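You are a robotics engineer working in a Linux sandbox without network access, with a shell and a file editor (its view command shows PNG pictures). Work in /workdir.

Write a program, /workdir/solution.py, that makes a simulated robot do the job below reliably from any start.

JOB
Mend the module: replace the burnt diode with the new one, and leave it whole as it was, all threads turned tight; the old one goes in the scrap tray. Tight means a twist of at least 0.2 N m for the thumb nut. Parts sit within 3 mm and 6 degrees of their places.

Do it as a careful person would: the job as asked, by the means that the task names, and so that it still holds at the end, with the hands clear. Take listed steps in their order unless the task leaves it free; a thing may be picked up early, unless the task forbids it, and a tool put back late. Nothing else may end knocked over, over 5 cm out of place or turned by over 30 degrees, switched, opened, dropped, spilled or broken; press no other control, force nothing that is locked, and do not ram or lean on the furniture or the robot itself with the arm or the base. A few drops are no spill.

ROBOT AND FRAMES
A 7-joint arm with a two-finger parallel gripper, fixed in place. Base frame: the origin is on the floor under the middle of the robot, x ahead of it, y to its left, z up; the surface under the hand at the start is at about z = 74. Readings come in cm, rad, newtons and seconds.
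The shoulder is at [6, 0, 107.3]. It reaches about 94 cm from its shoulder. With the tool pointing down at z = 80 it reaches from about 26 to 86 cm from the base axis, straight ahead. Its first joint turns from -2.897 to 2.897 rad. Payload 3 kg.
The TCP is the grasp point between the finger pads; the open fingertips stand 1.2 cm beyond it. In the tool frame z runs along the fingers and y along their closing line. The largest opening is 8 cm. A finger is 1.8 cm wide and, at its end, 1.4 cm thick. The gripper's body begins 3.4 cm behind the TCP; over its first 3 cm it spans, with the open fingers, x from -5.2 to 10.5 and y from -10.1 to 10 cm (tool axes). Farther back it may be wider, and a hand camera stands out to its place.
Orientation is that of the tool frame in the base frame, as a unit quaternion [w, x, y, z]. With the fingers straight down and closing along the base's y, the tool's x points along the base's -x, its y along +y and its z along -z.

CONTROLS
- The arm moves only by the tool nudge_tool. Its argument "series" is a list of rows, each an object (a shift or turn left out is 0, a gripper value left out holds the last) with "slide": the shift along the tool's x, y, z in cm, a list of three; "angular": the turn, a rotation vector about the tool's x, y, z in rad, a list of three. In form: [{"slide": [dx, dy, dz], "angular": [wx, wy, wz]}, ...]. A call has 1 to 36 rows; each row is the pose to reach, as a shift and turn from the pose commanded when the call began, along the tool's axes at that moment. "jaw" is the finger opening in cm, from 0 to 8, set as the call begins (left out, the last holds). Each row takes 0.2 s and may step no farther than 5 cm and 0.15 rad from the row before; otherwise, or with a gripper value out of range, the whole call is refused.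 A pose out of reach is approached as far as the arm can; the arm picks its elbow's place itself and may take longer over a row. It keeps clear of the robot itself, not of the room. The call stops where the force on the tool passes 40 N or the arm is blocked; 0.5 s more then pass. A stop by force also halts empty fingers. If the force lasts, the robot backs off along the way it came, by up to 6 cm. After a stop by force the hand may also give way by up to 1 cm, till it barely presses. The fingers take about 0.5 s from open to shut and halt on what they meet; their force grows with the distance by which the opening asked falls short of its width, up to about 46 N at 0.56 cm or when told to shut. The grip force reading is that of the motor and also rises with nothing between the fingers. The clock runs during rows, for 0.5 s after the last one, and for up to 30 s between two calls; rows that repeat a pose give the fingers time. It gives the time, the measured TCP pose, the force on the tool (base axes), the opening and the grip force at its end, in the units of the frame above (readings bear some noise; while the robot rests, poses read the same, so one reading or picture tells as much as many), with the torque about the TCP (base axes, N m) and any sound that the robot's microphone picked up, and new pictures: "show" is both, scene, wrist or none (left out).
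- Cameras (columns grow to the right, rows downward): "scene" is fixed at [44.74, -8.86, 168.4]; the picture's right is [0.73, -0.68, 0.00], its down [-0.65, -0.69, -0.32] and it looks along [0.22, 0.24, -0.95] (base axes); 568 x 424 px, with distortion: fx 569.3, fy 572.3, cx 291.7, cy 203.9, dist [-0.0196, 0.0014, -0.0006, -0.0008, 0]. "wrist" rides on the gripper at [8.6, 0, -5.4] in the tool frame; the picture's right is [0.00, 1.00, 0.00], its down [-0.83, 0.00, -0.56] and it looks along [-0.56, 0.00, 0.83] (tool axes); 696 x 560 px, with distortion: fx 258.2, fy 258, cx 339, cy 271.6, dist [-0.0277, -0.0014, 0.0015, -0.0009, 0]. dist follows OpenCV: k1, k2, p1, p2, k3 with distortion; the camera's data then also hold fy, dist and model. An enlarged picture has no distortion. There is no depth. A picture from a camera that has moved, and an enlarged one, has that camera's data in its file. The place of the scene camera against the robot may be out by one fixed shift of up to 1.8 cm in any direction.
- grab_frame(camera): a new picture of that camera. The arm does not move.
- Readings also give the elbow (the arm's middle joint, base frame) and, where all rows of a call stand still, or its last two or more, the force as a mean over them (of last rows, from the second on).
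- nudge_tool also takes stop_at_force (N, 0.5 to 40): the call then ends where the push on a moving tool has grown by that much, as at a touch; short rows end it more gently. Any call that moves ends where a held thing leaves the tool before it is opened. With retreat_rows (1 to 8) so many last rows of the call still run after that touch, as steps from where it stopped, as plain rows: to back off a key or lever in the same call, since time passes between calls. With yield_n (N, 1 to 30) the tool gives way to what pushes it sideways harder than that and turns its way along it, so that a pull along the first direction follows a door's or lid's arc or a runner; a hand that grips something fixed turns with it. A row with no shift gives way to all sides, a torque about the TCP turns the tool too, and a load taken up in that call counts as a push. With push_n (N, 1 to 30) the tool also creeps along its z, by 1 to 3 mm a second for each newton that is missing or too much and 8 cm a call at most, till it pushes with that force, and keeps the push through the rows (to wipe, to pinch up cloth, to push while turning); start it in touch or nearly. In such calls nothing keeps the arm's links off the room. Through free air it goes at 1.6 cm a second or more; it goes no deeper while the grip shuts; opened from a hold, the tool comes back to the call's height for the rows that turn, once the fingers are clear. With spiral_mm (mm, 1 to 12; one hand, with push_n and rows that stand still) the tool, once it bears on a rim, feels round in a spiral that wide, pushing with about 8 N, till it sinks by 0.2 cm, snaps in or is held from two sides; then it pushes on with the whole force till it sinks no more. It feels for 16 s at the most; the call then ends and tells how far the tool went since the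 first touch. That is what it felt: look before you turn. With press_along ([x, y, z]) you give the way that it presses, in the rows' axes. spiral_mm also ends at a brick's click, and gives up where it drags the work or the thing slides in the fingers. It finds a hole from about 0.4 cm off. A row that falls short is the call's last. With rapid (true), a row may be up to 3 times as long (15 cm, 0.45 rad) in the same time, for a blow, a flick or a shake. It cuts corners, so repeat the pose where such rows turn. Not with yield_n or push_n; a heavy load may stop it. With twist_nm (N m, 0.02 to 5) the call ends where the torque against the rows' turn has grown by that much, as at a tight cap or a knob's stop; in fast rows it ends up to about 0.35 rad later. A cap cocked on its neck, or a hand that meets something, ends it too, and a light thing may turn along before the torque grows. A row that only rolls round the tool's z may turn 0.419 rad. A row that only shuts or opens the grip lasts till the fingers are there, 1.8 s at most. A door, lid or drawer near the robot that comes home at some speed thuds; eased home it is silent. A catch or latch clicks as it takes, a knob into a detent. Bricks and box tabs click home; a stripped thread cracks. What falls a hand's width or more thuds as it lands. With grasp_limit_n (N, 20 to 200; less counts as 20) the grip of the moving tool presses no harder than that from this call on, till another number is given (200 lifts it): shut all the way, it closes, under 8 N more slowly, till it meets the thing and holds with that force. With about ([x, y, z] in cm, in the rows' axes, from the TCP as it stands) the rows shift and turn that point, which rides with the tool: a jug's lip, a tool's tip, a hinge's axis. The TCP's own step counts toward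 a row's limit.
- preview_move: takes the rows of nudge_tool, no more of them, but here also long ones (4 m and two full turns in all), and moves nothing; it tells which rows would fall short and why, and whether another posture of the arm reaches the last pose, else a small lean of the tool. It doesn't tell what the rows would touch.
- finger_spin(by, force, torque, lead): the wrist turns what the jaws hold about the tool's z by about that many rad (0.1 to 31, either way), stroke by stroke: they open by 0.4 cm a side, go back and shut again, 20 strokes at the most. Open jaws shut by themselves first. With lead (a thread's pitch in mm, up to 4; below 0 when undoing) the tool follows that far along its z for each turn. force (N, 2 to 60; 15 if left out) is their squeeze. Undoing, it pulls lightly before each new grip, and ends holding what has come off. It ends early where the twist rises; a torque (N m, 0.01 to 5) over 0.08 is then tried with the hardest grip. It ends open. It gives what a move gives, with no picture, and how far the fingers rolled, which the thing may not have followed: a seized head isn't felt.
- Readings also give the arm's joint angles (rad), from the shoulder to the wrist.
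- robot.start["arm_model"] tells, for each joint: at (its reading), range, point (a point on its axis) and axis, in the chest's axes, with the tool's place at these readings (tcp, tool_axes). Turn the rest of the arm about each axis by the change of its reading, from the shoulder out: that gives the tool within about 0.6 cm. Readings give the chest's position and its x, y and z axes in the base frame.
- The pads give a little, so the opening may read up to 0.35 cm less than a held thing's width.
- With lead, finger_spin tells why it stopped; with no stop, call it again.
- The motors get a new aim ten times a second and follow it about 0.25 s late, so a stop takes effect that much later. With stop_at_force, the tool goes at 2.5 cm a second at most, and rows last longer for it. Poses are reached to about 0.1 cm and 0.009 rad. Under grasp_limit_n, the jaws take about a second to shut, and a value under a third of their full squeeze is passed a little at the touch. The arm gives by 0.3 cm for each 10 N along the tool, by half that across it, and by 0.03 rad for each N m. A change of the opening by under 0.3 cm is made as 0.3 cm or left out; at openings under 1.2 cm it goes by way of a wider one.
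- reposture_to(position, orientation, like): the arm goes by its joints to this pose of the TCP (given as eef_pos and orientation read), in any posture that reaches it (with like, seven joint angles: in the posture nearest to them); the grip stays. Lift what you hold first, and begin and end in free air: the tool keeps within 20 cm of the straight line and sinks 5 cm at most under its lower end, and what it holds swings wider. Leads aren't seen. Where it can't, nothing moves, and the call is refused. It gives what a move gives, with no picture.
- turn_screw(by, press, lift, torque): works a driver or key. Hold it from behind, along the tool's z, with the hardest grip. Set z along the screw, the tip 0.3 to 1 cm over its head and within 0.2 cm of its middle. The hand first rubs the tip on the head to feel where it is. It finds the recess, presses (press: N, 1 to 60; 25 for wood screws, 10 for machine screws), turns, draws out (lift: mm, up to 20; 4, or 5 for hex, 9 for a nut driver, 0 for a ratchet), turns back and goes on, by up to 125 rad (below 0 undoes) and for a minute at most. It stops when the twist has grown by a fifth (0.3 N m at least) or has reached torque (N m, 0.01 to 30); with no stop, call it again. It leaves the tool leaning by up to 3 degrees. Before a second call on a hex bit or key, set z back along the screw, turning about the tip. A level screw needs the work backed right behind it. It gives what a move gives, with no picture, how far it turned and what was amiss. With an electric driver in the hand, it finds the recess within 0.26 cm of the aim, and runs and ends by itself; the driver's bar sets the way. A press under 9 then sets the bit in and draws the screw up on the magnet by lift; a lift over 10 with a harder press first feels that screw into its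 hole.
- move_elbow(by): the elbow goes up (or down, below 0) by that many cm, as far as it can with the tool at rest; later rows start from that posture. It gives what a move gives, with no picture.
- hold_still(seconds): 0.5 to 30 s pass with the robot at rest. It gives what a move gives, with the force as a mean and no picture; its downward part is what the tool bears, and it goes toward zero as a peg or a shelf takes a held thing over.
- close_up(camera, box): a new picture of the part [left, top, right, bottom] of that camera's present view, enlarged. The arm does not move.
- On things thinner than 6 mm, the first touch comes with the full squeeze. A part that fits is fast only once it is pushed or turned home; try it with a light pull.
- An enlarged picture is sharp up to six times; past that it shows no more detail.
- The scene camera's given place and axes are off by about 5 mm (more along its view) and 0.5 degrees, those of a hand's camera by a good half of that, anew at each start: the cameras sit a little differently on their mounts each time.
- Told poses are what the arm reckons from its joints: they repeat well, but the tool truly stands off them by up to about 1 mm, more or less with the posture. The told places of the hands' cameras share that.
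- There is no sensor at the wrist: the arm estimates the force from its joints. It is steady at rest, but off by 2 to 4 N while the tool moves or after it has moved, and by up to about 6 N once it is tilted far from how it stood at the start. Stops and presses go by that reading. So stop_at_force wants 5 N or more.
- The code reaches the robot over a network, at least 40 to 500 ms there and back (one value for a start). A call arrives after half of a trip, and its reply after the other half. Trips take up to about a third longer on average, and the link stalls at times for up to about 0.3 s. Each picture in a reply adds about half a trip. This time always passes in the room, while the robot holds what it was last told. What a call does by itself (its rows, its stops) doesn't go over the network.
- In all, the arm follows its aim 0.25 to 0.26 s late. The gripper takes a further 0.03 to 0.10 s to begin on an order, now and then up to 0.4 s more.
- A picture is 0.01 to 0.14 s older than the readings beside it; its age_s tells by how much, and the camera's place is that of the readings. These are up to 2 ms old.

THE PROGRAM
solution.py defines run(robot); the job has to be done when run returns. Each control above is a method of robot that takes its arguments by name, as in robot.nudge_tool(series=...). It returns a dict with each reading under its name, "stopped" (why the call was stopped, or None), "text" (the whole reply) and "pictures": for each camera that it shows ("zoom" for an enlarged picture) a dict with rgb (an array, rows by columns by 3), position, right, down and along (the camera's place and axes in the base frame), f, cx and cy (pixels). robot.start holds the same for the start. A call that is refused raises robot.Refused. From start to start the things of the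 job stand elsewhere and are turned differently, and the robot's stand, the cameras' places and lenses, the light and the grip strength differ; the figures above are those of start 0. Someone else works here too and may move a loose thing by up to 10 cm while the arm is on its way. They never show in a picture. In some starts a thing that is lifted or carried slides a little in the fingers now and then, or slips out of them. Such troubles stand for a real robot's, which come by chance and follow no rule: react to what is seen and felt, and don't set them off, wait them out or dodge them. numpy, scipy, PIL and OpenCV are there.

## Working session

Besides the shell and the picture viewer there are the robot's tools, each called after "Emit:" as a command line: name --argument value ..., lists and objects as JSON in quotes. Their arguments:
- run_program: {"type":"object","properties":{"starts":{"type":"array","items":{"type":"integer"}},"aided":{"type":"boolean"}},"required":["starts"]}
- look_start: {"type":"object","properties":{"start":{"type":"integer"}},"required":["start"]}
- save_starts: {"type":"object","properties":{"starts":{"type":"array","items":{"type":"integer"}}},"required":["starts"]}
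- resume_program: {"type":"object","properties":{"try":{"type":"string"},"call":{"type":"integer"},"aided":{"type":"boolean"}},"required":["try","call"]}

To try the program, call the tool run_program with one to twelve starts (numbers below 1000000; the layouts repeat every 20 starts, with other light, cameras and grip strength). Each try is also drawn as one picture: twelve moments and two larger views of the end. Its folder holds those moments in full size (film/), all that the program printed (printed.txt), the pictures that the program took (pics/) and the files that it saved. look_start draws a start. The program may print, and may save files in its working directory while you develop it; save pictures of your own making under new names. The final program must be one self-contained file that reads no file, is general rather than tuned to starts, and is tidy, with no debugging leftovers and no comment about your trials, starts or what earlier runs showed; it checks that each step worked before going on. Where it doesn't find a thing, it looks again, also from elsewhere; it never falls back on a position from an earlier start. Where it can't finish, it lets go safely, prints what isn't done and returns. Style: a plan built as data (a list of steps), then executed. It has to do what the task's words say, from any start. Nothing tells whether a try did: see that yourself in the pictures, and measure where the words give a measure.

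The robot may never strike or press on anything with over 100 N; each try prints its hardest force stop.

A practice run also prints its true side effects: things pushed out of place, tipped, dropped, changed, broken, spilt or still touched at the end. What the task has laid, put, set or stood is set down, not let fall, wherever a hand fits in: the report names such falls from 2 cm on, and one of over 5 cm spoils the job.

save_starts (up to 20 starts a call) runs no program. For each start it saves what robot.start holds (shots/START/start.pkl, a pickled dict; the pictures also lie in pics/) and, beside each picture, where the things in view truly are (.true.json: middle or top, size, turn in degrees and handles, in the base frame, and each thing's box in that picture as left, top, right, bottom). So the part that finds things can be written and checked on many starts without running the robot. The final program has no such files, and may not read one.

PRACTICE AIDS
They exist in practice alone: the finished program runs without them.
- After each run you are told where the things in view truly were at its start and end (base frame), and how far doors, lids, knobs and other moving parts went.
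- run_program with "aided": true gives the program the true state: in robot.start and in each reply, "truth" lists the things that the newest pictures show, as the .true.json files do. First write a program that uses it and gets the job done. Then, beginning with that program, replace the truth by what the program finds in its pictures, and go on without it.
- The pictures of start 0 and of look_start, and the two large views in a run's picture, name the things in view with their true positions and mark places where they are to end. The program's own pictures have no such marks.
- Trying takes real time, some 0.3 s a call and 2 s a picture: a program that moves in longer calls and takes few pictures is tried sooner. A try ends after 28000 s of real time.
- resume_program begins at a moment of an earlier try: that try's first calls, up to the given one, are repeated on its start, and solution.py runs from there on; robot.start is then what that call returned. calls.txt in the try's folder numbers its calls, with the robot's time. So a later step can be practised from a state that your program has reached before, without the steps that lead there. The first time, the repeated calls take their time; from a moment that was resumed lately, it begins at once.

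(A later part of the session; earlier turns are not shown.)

Emit:
run_program --starts '[127,132,135,136,139,140,141,142,143,146]' --aided true

```text
start 127: the program ran to its end; ended at 365 s after 159 calls; force stops 0; side effects: none; picture: runs/042_start127/film.png
truly, at the start (base frame, cm): upturned module middle [61.2, 19.4, 77.1], turned -92.0 degrees; diode box lid middle [61.2, 19.4, 77.8], turned -92.0 degrees; diode middle [78.2, 51.6, 75.3], turned -159.0 degrees; thumb nut middle [61.3, 24.4, 80.1], turned -92.0 degrees; thumb nut middle [61.0, 14.4, 80.1], turned -92.0 degrees; scrap tray top [63.8, -7.2, 74.4], turned -90.0 degrees; scrap tray middle [63.8, -7.2, 75.4], turned -90.0 degrees
truly, at the end (base frame, cm): upturned module middle [60.9, 19.4, 77.1], turned -92.0 degrees; heat sink middle [44.0, 20.6, 74.6], turned -92.0 degrees; diode box lid middle [49.0, -6.7, 75.6], turned 178.0 degrees; diode middle [61.0, 22.1, 76.5], turned -92.0 degrees; diode middle [78.2, 51.6, 75.3], turned -159.0 degrees; diode middle [60.8, 16.7, 76.5], turned -92.0 degrees; thumb nut middle [54.9, 30.7, 75.3], turned 13.0 degrees; thumb nut middle [58.6, 8.0, 75.3], turned -13.0 degrees; burnt diode middle [62.1, 19.7, 76.7], turned -92.0 degrees; scrap tray top [63.8, -7.2, 74.4], turned -90.0 degrees; scrap tray middle [63.8, -7.2, 75.4], turned -90.0 degrees; diode holder middle [65.8, 42.8, 74.8], turned -90.0 degrees; leaflet middle [88.2, 18.0, 87.3], turned -84.0 degrees
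0s survey the table: END plan {'put the burnt diode in': 3, 'plug in the new diode': 8, 'screw the first thumb ': 4}
304s put the burnt diode in the s:   trouble: induced drop
324s put the burnt diode in the s:   trouble: the fingers can't get at the burnt diode
330s put the burnt diode in the s:   trouble: the fingers can't get at the burnt diode
335s put the burnt diode in the s:   trouble: the fingers can't get at the burnt diode
339s put the burnt diode in the s:   trouble: the fingers can't get at the burnt diode
344s put the burnt diode in the s:   trouble: the fingers can't get at the burnt diode
348s put the burnt diode in the s:   trouble: the fingers can't get at the burnt diode
353s put the burnt diode in the s:   trouble: the fingers can't get at the burnt diode
357s put the burnt diode in the s:   trouble: the fingers can't get at the burnt diode
362s put the burnt diode in the s: Not done: put the burnt diode in the scrap tray; plug in the new diode; put the heat sink back; put the lid back; screw the second thumb nut on tight; screw the first thumb nut on tight
365s put the burnt diode in the s: END cpu 23s

start 132: the program ran to its end; ended at 1012 s after 369 calls; force stops 0; side effects: none; picture: runs/042_start132/film.png
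truly, at the start (base frame, cm): upturned module middle [62.0, 24.6, 77.1], turned -91.0 degrees; diode box lid middle [62.0, 24.6, 77.8], turned -91.0 degrees; diode middle [80.3, 40.9, 75.3], turned -144.0 degrees; thumb nut middle [62.1, 29.6, 80.1], turned -91.0 degrees; thumb nut middle [61.9, 19.6, 80.1], turned -91.0 degrees; scrap tray top [68.8, -2.2, 74.4], turned -90.0 degrees; scrap tray middle [68.8, -2.2, 75.4], turned -90.0 degrees
truly, at the end (base frame, cm): upturned module middle [62.5, 24.6, 77.1], turned -91.0 degrees; diode box lid middle [62.5, 24.5, 77.8], turned -92.0 degrees; thumb nut middle [62.6, 29.6, 80.1], turned -71.0 degrees; thumb nut middle [62.3, 19.6, 80.1], turned 43.0 degrees; burnt diode middle [69.3, -2.3, 75.0], turned -91.0 degrees; scrap tray top [68.9, -2.2, 74.4], turned -90.0 degrees; scrap tray middle [68.9, -2.2, 75.4], turned -90.0 degrees; diode holder middle [70.8, 47.8, 74.8], turned -90.0 degrees
0s survey the table: END plan {'put the burnt diode in': 3, 'plug in the new diode': 11, 'put the lid back': 12}
394s put the burnt diode in the s:   trouble: induced drop
502s plug in the new diode:   trouble: induced drop
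659s put the lid back:   trouble: induced drop
1008s screw the first thumb nut on: The module is mended.
1012s screw the first thumb nut on: END cpu 36s

start 135: the program ran to its end; ended at 1204 s after 455 calls; force stops 0; side effects: none; picture: runs/042_start135/film.png
truly, at the start (base frame, cm): upturned module middle [36.7, 56.7, 77.1], turned -50.0 degrees; diode box lid middle [36.7, 56.7, 77.8], turned -50.0 degrees; diode middle [23.6, 81.6, 75.3], turned 30.0 degrees; thumb nut middle [33.5, 60.6, 80.1], turned -50.0 degrees; thumb nut middle [39.9, 52.9, 80.1], turned -50.0 degrees; scrap tray top [53.7, 36.5, 74.4], turned -45.0 degrees; scrap tray middle [53.7, 36.5, 75.4], turned -45.0 degrees
truly, at the end (base frame, cm): upturned module middle [37.0, 56.9, 77.1], turned -50.0 degrees; diode box lid middle [37.1, 56.9, 77.8], turned -50.0 degrees; thumb nut middle [33.8, 60.7, 80.1], turned -161.0 degrees; thumb nut middle [40.2, 53.0, 80.1], turned 177.0 degrees; burnt diode middle [54.2, 36.8, 75.0], turned 134.0 degrees; scrap tray top [53.8, 36.5, 74.4], turned -45.0 degrees; scrap tray middle [53.8, 36.5, 75.4], turned -45.0 degrees; diode holder middle [19.8, 73.3, 74.8], turned -45.0 degrees; leaflet middle [53.0, 80.2, 87.3], turned -51.0 degrees
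0s survey the table: END plan {'put the burnt diode in': 11, 'plug in the new diode': 3, 'put the heat sink back': 3}
251s take off the second thumb nu:   trouble: it slipped out of the fingers
392s put the burnt diode in the s:   trouble: induced drop
500s plug in the new diode:   trouble: induced drop
829s put the heat sink back:   trouble: induced drop
1200s screw the first thumb nut on: The module is mended.
1204s screw the first thumb nut on: END cpu 106s

start 136: the program ran to its end; ended at 1122 s after 412 calls; force stops 0; side effects: none; picture: runs/042_start136/film.png
truly, at the start (base frame, cm): upturned module middle [42.1, 56.3, 77.1], turned -40.0 degrees; diode box lid middle [42.1, 56.3, 77.8], turned -40.0 degrees; diode middle [24.8, 80.7, 75.3], turned 79.0 degrees; thumb nut middle [38.3, 59.5, 80.1], turned -40.0 degrees; thumb nut middle [45.9, 53.1, 80.1], turned -40.0 degrees; scrap tray top [64.3, 40.0, 74.4], turned -45.0 degrees; diode holder middle [30.4, 76.8, 74.8], turned -45.0 degrees
truly, at the end (base frame, cm): upturned module middle [41.3, 56.5, 77.1], turned -40.0 degrees; diode box lid middle [41.3, 56.6, 77.8], turned -40.0 degrees; thumb nut middle [37.5, 59.7, 80.1], turned 161.0 degrees; thumb nut middle [45.1, 53.3, 80.1], turned 23.0 degrees; burnt diode middle [64.6, 40.3, 75.0], turned -44.0 degrees; scrap tray top [64.4, 40.1, 74.4], turned -45.0 degrees; diode holder middle [30.4, 76.8, 74.8], turned -45.0 degrees; scrap tray middle [64.4, 40.1, 75.4], turned -45.0 degrees
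0s survey the table: END plan {'put the burnt diode in': 10, 'plug in the new diode': 6, 'take off the second th': 12}
254s take off the second thumb nu:   trouble: induced drop
427s put the burnt diode in the s:   trouble: induced drop
533s plug in the new diode:   trouble: induced drop
764s put the lid back:   trouble: it slipped out of the fingers
1117s screw the first thumb nut on: The module is mended.
1121s screw the first thumb nut on: END cpu 79s

start 139: the program ran to its end; ended at 888 s after 384 calls; force stops 0; side effects: none; picture: runs/042_start139/film.png
truly, at the start (base frame, cm): upturned module middle [34.0, 66.6, 77.1], turned -47.0 degrees; diode box lid middle [34.0, 66.6, 77.8], turned -47.0 degrees; diode middle [15.6, 80.3, 75.3], turned 153.0 degrees; thumb nut middle [30.6, 70.2, 80.1], turned -47.0 degrees; thumb nut middle [37.4, 62.9, 80.1], turned -47.0 degrees; scrap tray top [53.7, 50.6, 74.4], turned -45.0 degrees; scrap tray middle [53.7, 50.6, 75.4], turned -45.0 degrees
truly, at the end (base frame, cm): upturned module middle [34.0, 66.1, 77.1], turned -47.0 degrees; diode box lid middle [34.1, 66.1, 77.8], turned -47.0 degrees; thumb nut middle [30.6, 69.7, 80.1], turned 92.0 degrees; thumb nut middle [37.4, 62.4, 80.1], turned 106.0 degrees; burnt diode middle [54.4, 50.7, 75.0], turned -46.0 degrees; scrap tray top [53.8, 50.7, 74.4], turned -45.0 degrees; scrap tray middle [53.8, 50.7, 75.4], turned -45.0 degrees; diode holder middle [19.8, 87.4, 74.8], turned -45.0 degrees
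0s survey the table: END plan {'put the burnt diode in': 10, 'plug in the new diode': 7, 'take off the lid': 7}
246s take off the lid:   trouble: induced drop
346s put the burnt diode in the s:   trouble: induced drop
435s plug in the new diode:   trouble: induced drop
885s screw the first thumb nut on: The module is mended.
888s screw the first thumb nut on: END cpu 62s

start 140: the program ran to its end; ended at 1189 s after 532 calls; force stops 0; side effects: none; picture: runs/042_start140/film.png
truly, at the start (base frame, cm): upturned module middle [63.1, 10.0, 77.1], turned -84.0 degrees; diode box lid middle [63.1, 10.0, 77.8], turned -84.0 degrees; diode middle [70.5, 41.1, 75.3], turned -135.0 degrees; thumb nut middle [62.6, 14.9, 80.1], turned -84.0 degrees; thumb nut middle [63.7, 5.0, 80.1], turned -84.0 degrees; scrap tray top [63.8, -17.2, 74.4], turned -90.0 degrees
truly, at the end (base frame, cm): upturned module middle [62.9, 10.0, 77.1], turned -84.0 degrees; diode box lid middle [63.0, 9.9, 77.8], turned -84.0 degrees; thumb nut middle [62.4, 14.9, 80.1], turned 82.0 degrees; thumb nut middle [63.5, 5.0, 80.1], turned 55.0 degrees; burnt diode middle [64.7, -18.5, 75.0], turned -136.0 degrees; scrap tray top [63.8, -17.2, 74.4], turned -90.0 degrees; scrap tray middle [63.8, -17.2, 75.4], turned -90.0 degrees; diode holder middle [65.8, 32.8, 74.8], turned -90.0 degrees
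0s survey the table: END plan {'put the burnt diode in': 3, 'plug in the new diode': 12, 'put the heat sink back': 3}
395s put the burnt diode in the s:   trouble: induced drop
481s plug in the new diode:   trouble: induced drop
697s plug in the new diode:   trouble: there is no place to stand the new diode on
705s plug in the new diode:   trouble: there is no place to stand the new diode on
732s plug in the new diode:   trouble: there is no place to stand the new diode on
737s plug in the new diode:   trouble: there is no place to stand the new diode on
740s plug in the new diode:   trouble: there is no place to stand the new diode on
767s plug in the new diode:   trouble: there is no place to stand the new diode on
837s put the heat sink back:   trouble: induced drop
1186s screw the first thumb nut on: The module is mended.
1189s screw the first thumb nut on: END cpu 127s

start 141: the program ran to its end; ended at 804 s after 341 calls; force stops 0; side effects: none; picture: runs/042_start141/film.png
truly, at the start (base frame, cm): upturned module middle [33.3, 59.3, 77.1], turned -43.0 degrees; diode box lid middle [33.3, 59.3, 77.8], turned -43.0 degrees; diode middle [0.9, 63.3, 75.3], turned -71.0 degrees; thumb nut middle [29.7, 62.7, 80.1], turned -43.0 degrees; thumb nut middle [36.9, 55.8, 80.1], turned -43.0 degrees; scrap tray top [50.2, 40.0, 74.4], turned -45.0 degrees; scrap tray middle [50.2, 40.0, 75.4], turned -45.0 degrees
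truly, at the end (base frame, cm): upturned module middle [33.5, 59.1, 77.1], turned -43.0 degrees; heat sink middle [33.4, 35.7, 74.6], turned -43.0 degrees; diode box lid middle [20.4, 46.1, 75.6], turned -43.0 degrees; diode middle [31.5, 61.0, 76.5], turned -43.0 degrees; diode middle [17.4, 61.5, 75.2], turned -8.0 degrees; diode middle [35.4, 57.3, 76.5], turned -43.0 degrees; thumb nut middle [36.2, 47.6, 75.3], turned -20.0 degrees; thumb nut middle [41.3, 50.9, 75.3], turned 129.0 degrees; burnt diode middle [51.9, 41.5, 75.0], turned -45.0 degrees; scrap tray top [50.4, 40.2, 74.4], turned -45.0 degrees; scrap tray middle [50.4, 40.2, 75.4], turned -45.0 degrees; diode holder middle [16.3, 76.8, 74.8], turned -45.0 degrees; leaflet middle [47.6, 80.4, 87.3], turned -41.0 degrees
0s survey the table: END plan {'put the burnt diode in': 8, 'plug in the new diode': 7, 'take off the second th': 11}
255s take off the second thumb nu:   trouble: induced drop
323s take off the lid:   trouble: it slipped out of the fingers
424s put the burnt diode in the s:   trouble: induced drop
552s plug in the new diode:   trouble: induced drop
722s plug in the new diode:   trouble: it slipped out of the fingers
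748s plug in the new diode:   trouble: the fingers can't get at the new diode
756s plug in the new diode:   trouble: the fingers can't get at the new diode
764s plug in the new diode:   trouble: the fingers can't get at the new diode
772s plug in the new diode:   trouble: the fingers can't get at the new diode
780s plug in the new diode:   trouble: the fingers can't get at the new diode
788s plug in the new diode:   trouble: the fingers can't get at the new diode
796s plug in the new diode:   trouble: the fingers can't get at the new diode
802s plug in the new diode: Not done: plug in the new diode; put the heat sink back; put the lid back; screw the second thumb nut on tight; screw the first thumb nut on tight
804s plug in the new diode: END cpu 109s

start 142: the program ran to its end; ended at 1207 s after 508 calls; force stops 0; side effects: none; picture: runs/042_start142/film.png
truly, at the start (base frame, cm): upturned module middle [36.6, 55.3, 77.1], turned -49.0 degrees; diode box lid middle [36.6, 55.3, 77.8], turned -49.0 degrees; diode middle [17.4, 71.7, 75.3], turned -33.0 degrees; thumb nut middle [33.3, 59.0, 80.1], turned -49.0 degrees; thumb nut middle [39.9, 51.5, 80.1], turned -49.0 degrees; scrap tray top [57.3, 40.0, 74.4], turned -45.0 degrees
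truly, at the end (base frame, cm): upturned module middle [36.7, 55.3, 77.1], turned -49.0 degrees; diode box lid middle [36.7, 55.4, 77.8], turned -49.0 degrees; thumb nut middle [33.4, 59.1, 80.1], turned 48.0 degrees; thumb nut middle [40.0, 51.6, 80.1], turned 124.0 degrees; burnt diode middle [57.5, 40.0, 75.7], turned -91.0 degrees; scrap tray top [57.3, 40.1, 74.4], turned -45.0 degrees; scrap tray middle [57.3, 40.1, 75.4], turned -45.0 degrees; diode holder middle [23.3, 76.8, 74.8], turned -45.0 degrees
0s survey the table: END plan {'put the burnt diode in': 4, 'plug in the new diode': 9, 'put the lid back': 4}
323s put the burnt diode in the s:   trouble: it slipped out of the fingers
413s plug in the new diode:   trouble: induced drop
587s plug in the new diode:   trouble: there is no place to stand the new diode on
702s put the lid back:   trouble: induced drop
784s screw the second thumb nut o:   trouble: it slipped out of the fingers
940s screw the first thumb nut on:   trouble: it slipped out of the fingers
1204s screw the first thumb nut on: The module is mended.
1207s screw the first thumb nut on: END cpu 103s

start 143: the program ran to its end; ended at 866 s after 346 calls; force stops 0; side effects: none; picture: runs/042_start143/film.png
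truly, at the start (base frame, cm): upturned module middle [38.8, 43.2, 77.1], turned -45.0 degrees; diode box lid middle [38.8, 43.2, 77.8], turned -45.0 degrees; diode middle [29.7, 72.5, 75.3], turned 159.0 degrees; thumb nut middle [35.2, 46.7, 80.1], turned -45.0 degrees; thumb nut middle [42.3, 39.6, 80.1], turned -45.0 degrees; scrap tray top [60.8, 29.4, 74.4], turned -45.0 degrees; diode holder middle [26.9, 66.2, 74.8], turned -45.0 degrees
truly, at the end (base frame, cm): upturned module middle [38.5, 43.3, 77.1], turned -44.0 degrees; heat sink middle [49.9, 21.1, 74.6], turned -134.0 degrees; diode box lid middle [17.6, 56.8, 75.6], turned -135.0 degrees; diode middle [36.6, 45.1, 76.5], turned -44.0 degrees; diode middle [55.1, 38.8, 75.2], turned 135.0 degrees; diode middle [40.5, 41.4, 76.5], turned -44.0 degrees; thumb nut middle [27.4, 45.1, 75.3], turned -16.0 degrees; thumb nut middle [36.0, 36.8, 75.3], turned -27.0 degrees; burnt diode middle [61.2, 30.2, 75.0], turned -43.0 degrees; scrap tray top [60.6, 29.7, 74.4], turned -45.0 degrees; scrap tray middle [60.6, 29.7, 75.4], turned -45.0 degrees; diode holder middle [26.9, 66.2, 74.8], turned -45.0 degrees
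0s survey the table: END plan {'put the burnt diode in': 9, 'plug in the new diode': 10, 'take off the lid': 4}
278s take off the lid:   trouble: induced drop
387s put the burnt diode in the s:   trouble: induced drop
487s plug in the new diode:   trouble: induced drop
608s plug in the new diode:   trouble: it slipped out of the fingers
783s plug in the new diode:   trouble: it slipped out of the fingers
818s plug in the new diode:   trouble: the fingers can't get at the new diode
825s plug in the new diode:   trouble: the fingers can't get at the new diode
834s plug in the new diode:   trouble: the fingers can't get at the new diode
841s plug in the new diode:   trouble: the fingers can't get at the new diode
850s plug in the new diode:   trouble: the fingers can't get at the new diode
857s plug in the new diode:   trouble: the fingers can't get at the new diode
863s plug in the new diode: Not done: plug in the new diode; put the heat sink back; put the lid back; screw the second thumb nut on tight; screw the first thumb nut on tight
866s plug in the new diode: END cpu 133s

start 146: the program ran to its end; ended at 1226 s after 466 calls; force stops 0; side effects: none; picture: runs/042_start146/film.png
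truly, at the start (base frame, cm): upturned module middle [43.0, 57.3, 77.1], turned -47.0 degrees; diode box lid middle [43.0, 57.3, 77.8], turned -47.0 degrees; diode middle [24.2, 80.4, 75.3], turned 157.0 degrees; thumb nut middle [39.5, 61.0, 80.1], turned -47.0 degrees; thumb nut middle [46.4, 53.7, 80.1], turned -47.0 degrees; scrap tray top [64.3, 40.0, 74.4], turned -45.0 degrees; diode holder middle [30.4, 76.8, 74.8], turned -45.0 degrees
truly, at the end (base frame, cm): upturned module middle [42.7, 57.4, 77.1], turned -47.0 degrees; diode box lid middle [42.7, 57.5, 77.8], turned -47.0 degrees; thumb nut middle [39.2, 61.0, 80.1], turned 157.0 degrees; thumb nut middle [46.1, 53.8, 80.1], turned 123.0 degrees; burnt diode middle [64.3, 40.6, 75.0], turned -46.0 degrees; scrap tray top [63.9, 40.7, 74.4], turned -46.0 degrees; scrap tray middle [63.9, 40.7, 75.4], turned -46.0 degrees; diode holder middle [30.4, 76.8, 74.8], turned -45.0 degrees
0s survey the table: END plan {'put the burnt diode in': 9, 'plug in the new diode': 9, 'take off the first thu': 12}
143s take off the first thumb nut:   trouble: induced drop
294s take off the second thumb nu:   trouble: it slipped out of the fingers
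434s put the burnt diode in the s:   trouble: induced drop
541s plug in the new diode:   trouble: induced drop
814s plug in the new diode:   trouble: there is no place to stand the new diode on
1222s screw the first thumb nut on: The module is mended.
1226s screw the first thumb nut on: END cpu 101s
```

```bash
cd /workdir; ls; wc -l src/*.py; ls dev; ls tries 2>/dev/null | tail -20
```

```text
dev
pics
runs
shots
solution.py
src
src_v1
src_v2
src_v3
src_v4
src_v5
start0
   126 src/a_geometry.py
   293 src/b_shapes.py
   417 src/c_vision.py
   212 src/d_arm.py
   392 src/e_bench.py
   337 src/f_eyes.py
   405 src/g_job.py
  2182 total
b107.pkl
c1.py
cache
cal_005_start0.pkl
cal_005_start3.pkl
dd.py
dl.py
drop.py
e1.py
e10.py
e11.py
e12.py
e13.py
e2.py
e3.py
e4.py
e5.py
e6.py
e7.py
e8.py
e9.py
ed.py
fake.py
fk
found.pkl
hu.py
l1.py
m0.png
m1.png
m2.png
m3.png
mk.sh
mont.py
p1.py
p2.py
p3.py
p4.py
pv.py
q1.py
q2.py
q3.py
q4.py
q5.py
q6.py
q7.py
resume.txt
rp.py
s1.py
s2.py
s3.py
s4.out
s4.py
s4_after.txt
s4_before.txt
show.sh
st.py
t.png
tile.py
tr.py
v1.py
v2.py
v3.py
v4.py
w1.out
w1.py
w2.py
w3.py
w4.py
wrap.py
x1.py
xlib.py
z1.py
z2.py
z3.py
z4.py
```

```bash
cd /workdir; cat src/a_geometry.py src/b_shapes.py
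```

```text
"""Mend a solar module: swap the burnt diode in its box for a new one and close the box again.

Lengths are in cm, angles in rad. A pose is a 4 x 4 matrix. The module's frame has its origin on
the table under the middle of the box, x along the box and y towards the cable glands.
"""
import itertools
from dataclasses import dataclass
from functools import cached_property
from typing import NamedTuple

import cv2
import numpy as np
from scipy import ndimage
from scipy.spatial.transform import Rotation

# ---------------------------------------------------------------------------------------------
# Poses
# ---------------------------------------------------------------------------------------------

UP = np.array([0.0, 0.0, 1.0])
inverse = np.linalg.inv
length = np.linalg.norm


def pose(position=(0, 0, 0), turn=(0, 0, 0)):
    """The pose with this position and this rotation vector."""
    result = np.eye(4)
    result[:3, :3] = cv2.Rodrigues(np.array(turn, float))[0]
    result[:3, 3] = position
    return result


def poses(numbers):
    """Poses from rows of position and rotation vector."""
    result = np.tile(np.eye(4), (len(numbers), 1, 1))
    result[:, :3, :3] = Rotation.from_rotvec(numbers[:, 3:]).as_matrix()
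    result[:, :3, 3] = numbers[:, :3]
    return result


def level_poses(places):
    """Level poses from rows of x, y, z and yaw."""
    return poses(np.insert(places, [3, 3], 0.0, axis=1))


def shift(x=0.0, y=0.0, z=0.0):
    return pose((x, y, z))


def spin(angle):
    return pose(turn=(0, 0, angle))


def turn_about(point, turn):
    return pose(point, turn) @ shift(*np.negative(point))


def nudged(frame, change):
    """The frame shifted and turned along its own axes by six numbers."""
    return frame @ pose(change[:3], change[3:6])


def placed(frame, points):
    return np.asarray(points) @ frame[:3, :3].T + frame[:3, 3]


def carried(frames, points):
    """The same points placed by each of many poses."""
    return points @ frames[:, :3, :3].transpose(0, 2, 1) + frames[:, None, :3, 3]


def turn_of(frame):
    return Rotation.from_matrix(frame[:3, :3]).as_rotvec()


def yaw_of(frame):
    return np.arctan2(frame[1, 0], frame[0, 0])


def tilt_of(frame):
    return np.arccos(np.clip(frame[2, 2], -1, 1))


def stood_up(frame):
    return shift(*frame[:3, 3]) @ spin(yaw_of(frame))


def gap(first, second):
    """Distance and angle between two poses."""
    between = inverse(first) @ second
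    return length(between[:3, 3]), length(turn_of(between))


def wrapped(angle):
    return (angle + np.pi) % (2 * np.pi) - np.pi


def spaced(low, high, step):
    """Middles of the equal cells, each about one step long, that fill a stretch."""
    count = max(1, round((high - low) / step))
    return low + (np.arange(count) + 0.5) * (high - low) / count


def lattice(*axes):
    return np.stack(np.meshgrid(*axes, indexing="ij"), -1).reshape(-1, len(axes))


def block(size_x, size_y, bottom, top, x=0.0, y=0.0):
    """A box as its low and high corner."""
    return np.array([[x - size_x / 2, y - size_y / 2, bottom], [x + size_x / 2, y + size_y / 2, top]])


def grown(box, margin):
    return box + np.array([[-margin], [margin]])


def corners(box):
    return lattice(*box.T)


def surface(box, step):
    """Points on all faces of a box, edges included."""
    points = lattice(*[np.linspace(low, high, int(np.ceil((high - low) / step)) + 1) for low, high in box.T])
    return points[np.isclose(points[:, None], box).any((1, 2))]


# ---------------------------------------------------------------------------------------------
# Shapes: edges to fit, coloured patches to search for, boxes that hide and obstruct
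# ---------------------------------------------------------------------------------------------


def line(start, end, step, normal=UP, other_normal=None):
    """Edge samples: point, direction, and the normals of the two faces that meet there."""
    start, end = np.array(start, float), np.array(end, float)
    span = length(end - start)
    along = (end - start) / span
    other_normal = normal if other_normal is None else other_normal
    return [(start + along * s, along, normal, other_normal) for s in spaced(0, span, step)]


def outline(points, z, step, normal=UP):
    following = [*points[1:], points[0]]
    return [edge for a, b in zip(points, following) for edge in line((*a, z), (*b, z), step, normal)]


def rim(box, step):
    """The outline of a box's top face."""
    (x0, y0, _), (x1, y1, top) = box
    return outline([(x0, y0), (x1, y0), (x1, y1), (x0, y1)], top, step)


def ring(radius, z, count, x=0.0, y=0.0, facing=1.0, walled=False):
    """A level circle on a face that looks up or down, or at the end of a round wall."""
    edges = []
    for angle in spaced(0, 2 * np.pi, 2 * np.pi / count):
        out = np.array([np.cos(angle), np.sin(angle), 0.0])
        edges.append(((x, y, z) + radius * out, np.cross(UP, out), facing * UP, out if walled else facing * UP))
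    return edges


def post(radius, bottom, top, step, x=0.0, y=0.0):
    """Lines up a round wall. Their opposed normals mark them as seen only in outline."""
    edges = []
    for angle in spaced(0, 2 * np.pi, np.pi / 10):
        out = np.array([np.cos(angle), np.sin(angle), 0.0])
        edges += line((x, y, bottom) + radius * out, (x, y, top) + radius * out, step, out, -out)
    return edges


def box_edges(box, step):
    edges, axes = [], np.eye(3)
    for run in range(3):
        a, b = (run + 1) % 3, (run + 2) % 3
        for side_a, side_b in itertools.product((0, 1), repeat=2):
            ends = box.copy()
            ends[:, a], ends[:, b] = box[side_a, a], box[side_b, b]
            edges += line(*ends, step, axes[a] * (2 * side_a - 1), axes[b] * (2 * side_b - 1))
    return edges


def face(box, axis, side, step):
    """Points that cover one face of a box."""
    return lattice(*[[box[side, k]] if k == axis else spaced(*box[:, k], step) for k in range(3)])


def skin(box, step, colour, without=()):
    """Patches on a box's faces: colour, points, normal and the area of each point."""
    patches = []
    for axis, side in itertools.product(range(3), (0, 1)):
        if (axis, side) not in without:
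            points = face(box, axis, side, step)
            area = np.prod(np.delete(box[1] - box[0], axis))
            patches.append((colour, points, np.eye(3)[axis] * (2 * side - 1), area / len(points)))
    return patches


def sheet(box, step, colour, hole=None, weight=1.0):
    """A patch on a box's top face, less the part within a hole."""
    points = face(box, 2, 1, step)
    if hole is not None:
        points = points[((points < hole[0]) | (points > hole[1]))[:, :2].any(1)]
    return [(colour, points, UP, weight * step * step)]


def flat(lists):
    return list(itertools.chain.from_iterable(lists))


class Shape:
    def __init__(self, edges=(), patches=(), boxes=()):
        table = np.array(edges, float).reshape(-1, 4, 3)
        self.points, self.directions, self.normals = table[:, 0], table[:, 1], table[:, 2:]
        self.rounded = length(self.normals.sum(1), axis=1) < 1e-6
        self.patches = list(patches)
        self.boxes = list(boxes)
        steps = [length(self.points - np.roll(self.points, side, 0), axis=1, keepdims=True) for side in (-1, 1)]
        self.spans = np.clip(np.minimum(*steps), 0.3, 1.6) * self.directions

    def shown(self, sights, some=slice(None)):
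        """Which edge samples face a viewer who lies in these directions from them."""
        facing = np.maximum(*(np.einsum("...j,...j", sights, self.normals[some, side]) for side in (0, 1)))
        return np.where(self.rounded[some], facing < 0.16 * length(sights[..., :2], axis=-1), facing > 0.08)


def joined(parts):
    """One shape from (shape, pose) pairs that are square to each other."""
    edges = [np.concatenate([placed(frame, shape.points)[:, None], shape.directions[:, None] @ frame[:3, :3].T,
                             shape.normals @ frame[:3, :3].T], 1) for shape, frame in parts]
    boxes = [np.sort(placed(frame, box), 0) for shape, frame in parts for box in shape.boxes]
    return Shape(np.vstack(edges), boxes=boxes)


# ---------------------------------------------------------------------------------------------
# The things of the job. Each has its origin in the middle of its foot.
# ---------------------------------------------------------------------------------------------

TABLE = 74.0
FRAME = block(34, 24, 0, 2.0)
BACK_SHEET = block(32, 22, 0, 0.6)
BOX_BASE = block(13.58, 5.58, 0.6, 2.17)
SOCKET_STRIP = block(8.22, 2.0, 0.6, 2.0)
STUDS = (-5.0, 5.0)
STUD_TOP = 6.3
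SOCKETS = (-2.7, 0.0, 2.7)
DIODE_SEAT, LID_SEAT, SINK_SEAT, NUT_SEAT = 1.1, 2.2, 3.8, 5.4
NUT_FREE = 6.0
BOX_SPACE = block(15, 7, 0.6, 7.0)
THREAD_PITCH = 0.1
TRAY_FLOOR = 0.4
FINGER_PLAY = 1.3
ROLLED = tuple((turn, 0, 0) for turn in (0, np.pi / 2, -np.pi / 2, np.pi))


class Line(NamedTuple):
    """A way to shut the fingers on a thing: along its x axis, turned about its z and then about its x axis."""
    width: float
    height: float                               # of the point on its z axis that the line runs through
    angle: float = np.pi / 2
    roll: float = 0.0
    leans: float = np.pi                        # how far the hand may lean about the line
    slack: float = 0.6                          # how far the fingers may stay back


@dataclass(eq=False)
class Kind:
    """What things of one kind have in common."""
    shape: Shape
    colour: str                                 # by which it is spotted
    area: tuple                                 # least and most of that colour in view, cm^2
    bounds: np.ndarray
    solids: list = None                         # boxes that the hand keeps out of, if not the bounds
    coloured: list = None                       # boxes that have its colour, if not the bounds
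    details: Shape = Shape()                    # further edges, too faint to go by
    hollow: float = 0.0                         # how far things may reach into it from below
    middle: float = 0.0                         # height of the point that is gripped
    lines: tuple = ()                           # along which the fingers may shut on it
    rests: tuple = ((0, 0, 0),)                 # turns in which it may lie, upright first
    slants: tuple = ()                          # turns from which it settles into one of these when let go
    twins: tuple = (0.0,)                       # turns about its z axis that change nothing
    lookalikes: tuple = (np.eye(4),)            # moves after which it looks much the same
    on_pins: bool = False                       # upright, it tips about its x axis at a touch

    @property
    def body(self):
        """The box round its solid parts."""
        return np.array([np.min(self.shape.boxes, (0, 1)), np.max(self.shape.boxes, (0, 1))])

    def opening(self, holds):
        """For tool poses in its frame, the openings at which the fingers pass over it."""
        widths = np.minimum(np.abs(holds[..., :3, 1]) @ np.ptp(self.bounds, axis=0), max(self.lines).width)
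        return np.round(widths, 1) + FINGER_PLAY

    def resting(self, turn):
        """Its pose when it lies so turned, centred on the origin of a level surface."""
        turned = pose(turn=turn)
        points = placed(turned, corners(self.bounds))
        return shift(*-placed(turned, (0, 0, self.middle))[:2], -points[:, 2].min()) @ turned


def walls(outer, inner):
    """The four boxes between two outlines."""
    (wide, deep, top), (in_x, in_y, _) = outer[1], inner[1]
    return flat((block(wide - in_x, 2 * deep, 0, top, x=side * (wide + in_x) / 2),
                 block(2 * wide, deep - in_y, 0, top, y=side * (deep + in_y) / 2)) for side in (-1, 1))


def module_kind():
    edges = (box_edges(FRAME, 1.5) + rim(block(32, 22, 0, 2.0), 1.5) + box_edges(BOX_BASE, 0.3) + rim(SOCKET_STRIP, 0.4)
             + flat(ring(0.2, STUD_TOP, 20, x) + post(0.29, 5.5, 6.15, 0.07, x) for x in STUDS))
    patches = (sheet(block(32, 22, 0, 1.0), 2.0, "pale", hole=block(20, 13, 0, 1))
               + sheet(block(12, 4, 0, 2.2), 1.0, "dark", hole=block(4, 5, 0, 1), weight=5)
               + sheet(block(40, 30, 0, 0), 1.5, "table", hole=block(36, 26, 0, 1)))
    glands = block(7, 1.6, 0.6, 2.1, y=3.6)
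    solids = [BACK_SHEET, BOX_BASE, glands, *walls(FRAME, BACK_SHEET),
              *(block(wide, wide, 0.6, top, x) for x in STUDS for wide, top in ((1.2, SINK_SEAT), (0.7, STUD_TOP)))]
    details = (flat(rim(block(32, 22, 0, top), 1.5) for top in (0.6, 1.3)) + rim(block(33, 23, 0, 2.0), 1.5)
               + flat(rim(block(13.1, 5.1, 0, top), 0.3) for top in (1.0, 2.17)))
    return Kind(Shape(edges, patches), "dark", (12, 220), FRAME, solids, [BOX_BASE, glands], Shape(details))


def lid_kind():
    body = block(13.58, 5.58, 0, 3.2)
    edges = (box_edges(body, 0.25) + outline([(-2.0, -1.64), (2.0, -1.64), (0, 1.78)], 3.2, 0.15)
             + flat(ring(0.38, 3.2, 16, x) for x in STUDS))
    sign = np.array([(x, y, 3.2) for x, y in ((-1.4, -1.35), (1.4, -1.35), (-0.9, -0.8), (0.9, -0.8), (-0.15, 1.1))])
    patches = (skin(body, 1.0, "dark", without=[(2, 1)]) + sheet(body, 0.8, "dark", hole=block(4.2, 3.8, 0, 1))
               + [("gold", sign, UP, 3.0), ("dark", sign[:4] * (1, -1, 1), UP, 3.0)])
    return Kind(Shape(edges, patches, [body]), "dark", (35, 160), body,
                hollow=3.0, middle=2.0, lines=(Line(5.6, 2.0, leans=0.35),), lookalikes=(np.eye(4), spin(np.pi)))


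def sink_kind():
    plate, comb = block(12, 3, 0, 0.3), block(8, 3, 0.3, 1.2)
    fins = [block(8, 0.2, 0.3, 1.2, y=0.56 * k) for k in np.arange(6) - 2.5]
    edges = (box_edges(plate, 0.15) + flat(ring(0.38, 0.3, 24, x) for x in STUDS)
             + flat(rim(fin, 0.5) for fin in fins)
             + flat(line((x, y, 0.3), (x, y, 1.2), 0.3, (np.sign(x), 0, 0))
                    for fin in fins for x, y in lattice(*fin.T[:2])))
    patches = sheet(plate, 0.6, "metal", hole=comb) + skin(comb, 0.6, "metal")
    lines = [Line(width, 0.6, roll=roll, leans=0.35) for width, roll in ((3.0, 0), (1.2, np.pi / 2), (1.2, -np.pi / 2))]
    return Kind(Shape(edges, patches, [plate, *fins]), "metal", (14, 70), block(12, 3, 0, 1.2), middle=0.6, lines=lines,
                rests=ROLLED, slants=((1.15, 0, 0), (-1.15, 0, 0)), twins=(0.0, np.pi),
                lookalikes=(np.eye(4), turn_about((0, 0, 0.6), (np.pi, 0, 0))))


def nut_kind():
    """A knurled wheel on a narrow collar."""
    edges = (post(1.32, 0.6, 1.4, 0.2) + ring(1.32, 1.5, 60, walled=True) + ring(0.32, 1.5, 24)
             + ring(1.32, 0.5, 60, facing=-1, walled=True) + post(0.8, 0.05, 0.45, 0.2)
             + ring(0.8, 0, 48, facing=-1, walled=True) + ring(0.32, 0, 24, facing=-1))
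    grid = lattice(spaced(-1.3, 1.3, 0.3), spaced(-1.3, 1.3, 0.3), [0.0])
    radii = length(grid, axis=1)
    patches = [("gold", grid[(radii > inner) & (radii < outer)] + z * UP, facing * UP, 0.09)
               for inner, outer, z, facing in ((0.43, 1.27, 1.5, 1), (0.8, 1.27, 0.5, -1), (0.43, 0.8, 0, -1))]
    for point, _, _, out in ring(1.28, 0, 12, walled=True):
        patches.append(("gold", point + np.outer(spaced(0.5, 1.5, 0.33), UP), out, 0.22))
    shape = Shape(edges, patches, [block(1.86, 1.86, 0.5, 1.5), block(1.1, 1.1, 0, 0.5)])
    return Kind(shape, "gold", (1.5, 10), block(2.64, 2.64, 0, 1.5), middle=0.75, lines=(Line(2.62, 0.75, 0.0),),
                rests=ROLLED, slants=tuple((turn, 0, 0) for turn in (0.45, -0.45, 1.75, -1.75)),
                twins=tuple(np.arange(12) * np.pi / 6),
                lookalikes=(np.eye(4), *(turn_about(z * UP, (np.pi, 0, 0)) for z in (0.75, 1.0))))


def plain_nut(frame):
    """Of a nut's many like poses, the one with its x axis level."""
    return shift(*frame[:3, 3]) @ spin(np.arctan2(frame[0, 2], -frame[1, 2])) @ pose(turn=(tilt_of(frame), 0, 0))


def diode_kind(colour):
    """The stripe is at the +x end."""
    body, rest, stripe = block(1.78, 1.18, 0.91, 2.69), block(1.4, 1.2, 0.9, 2.7, -0.2), block(0.4, 1.2, 0.9, 2.7, 0.7)
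    border = [edge for edge in box_edges(stripe, 0.12) if abs(edge[0][0] - 0.5) < 1e-6]
    sides = [(point, along, *[other if abs(normal[0]) else normal] * 2) for point, along, normal, other in border]
    edges = box_edges(body, 0.1) + sides + flat(post(0.15, 0.15, 0.85, 0.07, x) for x in (-0.45, 0.45))
    patches = skin(rest, 0.3, colour, without=[(0, 1)]) + skin(stripe, 0.2, "stripe", without=[(0, 0)])
    quarter = np.pi / 2
    lines = [Line(1.2, 2.0), Line(1.8, 1.6, 0.0), *(Line(2.7, 1.35, roll=roll, leans=0.1, slack=0.15)
                                                    for roll in (quarter, -quarter))]
    lookalikes = [turn_about(body.mean(0), (0, k * quarter, 0)) @ spin(turn) for k in range(4) for turn in (0, np.pi)]
    return Kind(Shape(edges, patches, [body]), colour, (0.8, 7), block(1.8, 1.2, 0, 2.7),
                middle=2.0, lines=lines, lookalikes=lookalikes, on_pins=True,
                slants=((2.8, 0, 0), (-2.8, 0, 0), (0, 1.95, 0), (0, -1.95, 0)),
                rests=(*ROLLED, (0, quarter, 0), (0, -quarter, 0)))


def tray_kind():
    outer, floor = block(11, 9, 0, 2.8), block(10, 8, 0, TRAY_FLOOR)
    patches = skin(outer, 0.7, "gold") + flat(sheet(block(15, 13, 0, z), 0.7, "not gold", outer, 0.3) for z in (0, 2.8))
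    sides = walls(outer, floor)
    return Kind(Shape(patches=patches, boxes=sides), "gold", (40, 200), outer, [floor, *sides])


def holder_kind():
    body = block(6, 5, 0, 1.6)
    return Kind(Shape(patches=skin(body, 0.5, "blue")), "blue", (12, 70), body)


def leaflet_kind():
    """A card that leans back from its foot line, the x axis."""
    slope = np.array([0.0, 0.5, 1.0])
    normal = np.array([0.0, -0.89, 0.45])

    def on_card(xs, heights):
        return np.array([(x, 0, 0) + slope * height for x in xs for height in heights])

    across, up = np.linspace(-20, 20, 21), np.linspace(1, 12, 6)
    patches = [("pale", on_card(across, (0.5, 1.5)), normal, 1.0),
               ("table", lattice(across, (-1.0, -2.0), [0.0]), UP, 1.0),
               ("pale", on_card((-20.4, -19.5, 19.5, 20.4), up), normal, 1.0),
               ("table", on_card((-22.8, -21.8, 21.8, 22.8), up[:3]), normal, 2.0)]
    steps = [block(45, 21 - y, 0, min(2 * (y + 3), 27), y=(21 + y) / 2) for y in np.arange(-1.5, 12, 1.5)]
    return Kind(Shape(patches=patches), "pale", (0, 0), block(42, 19.3, 0, 26.5, y=9.65), steps)


MODULE, LID, SINK, NUT = module_kind(), lid_kind(), sink_kind(), nut_kind()
DIODE, BURNT_DIODE = diode_kind("dark"), diode_kind("scorched")
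TRAY, HOLDER, LEAFLET = tray_kind(), holder_kind(), leaflet_kind()
```

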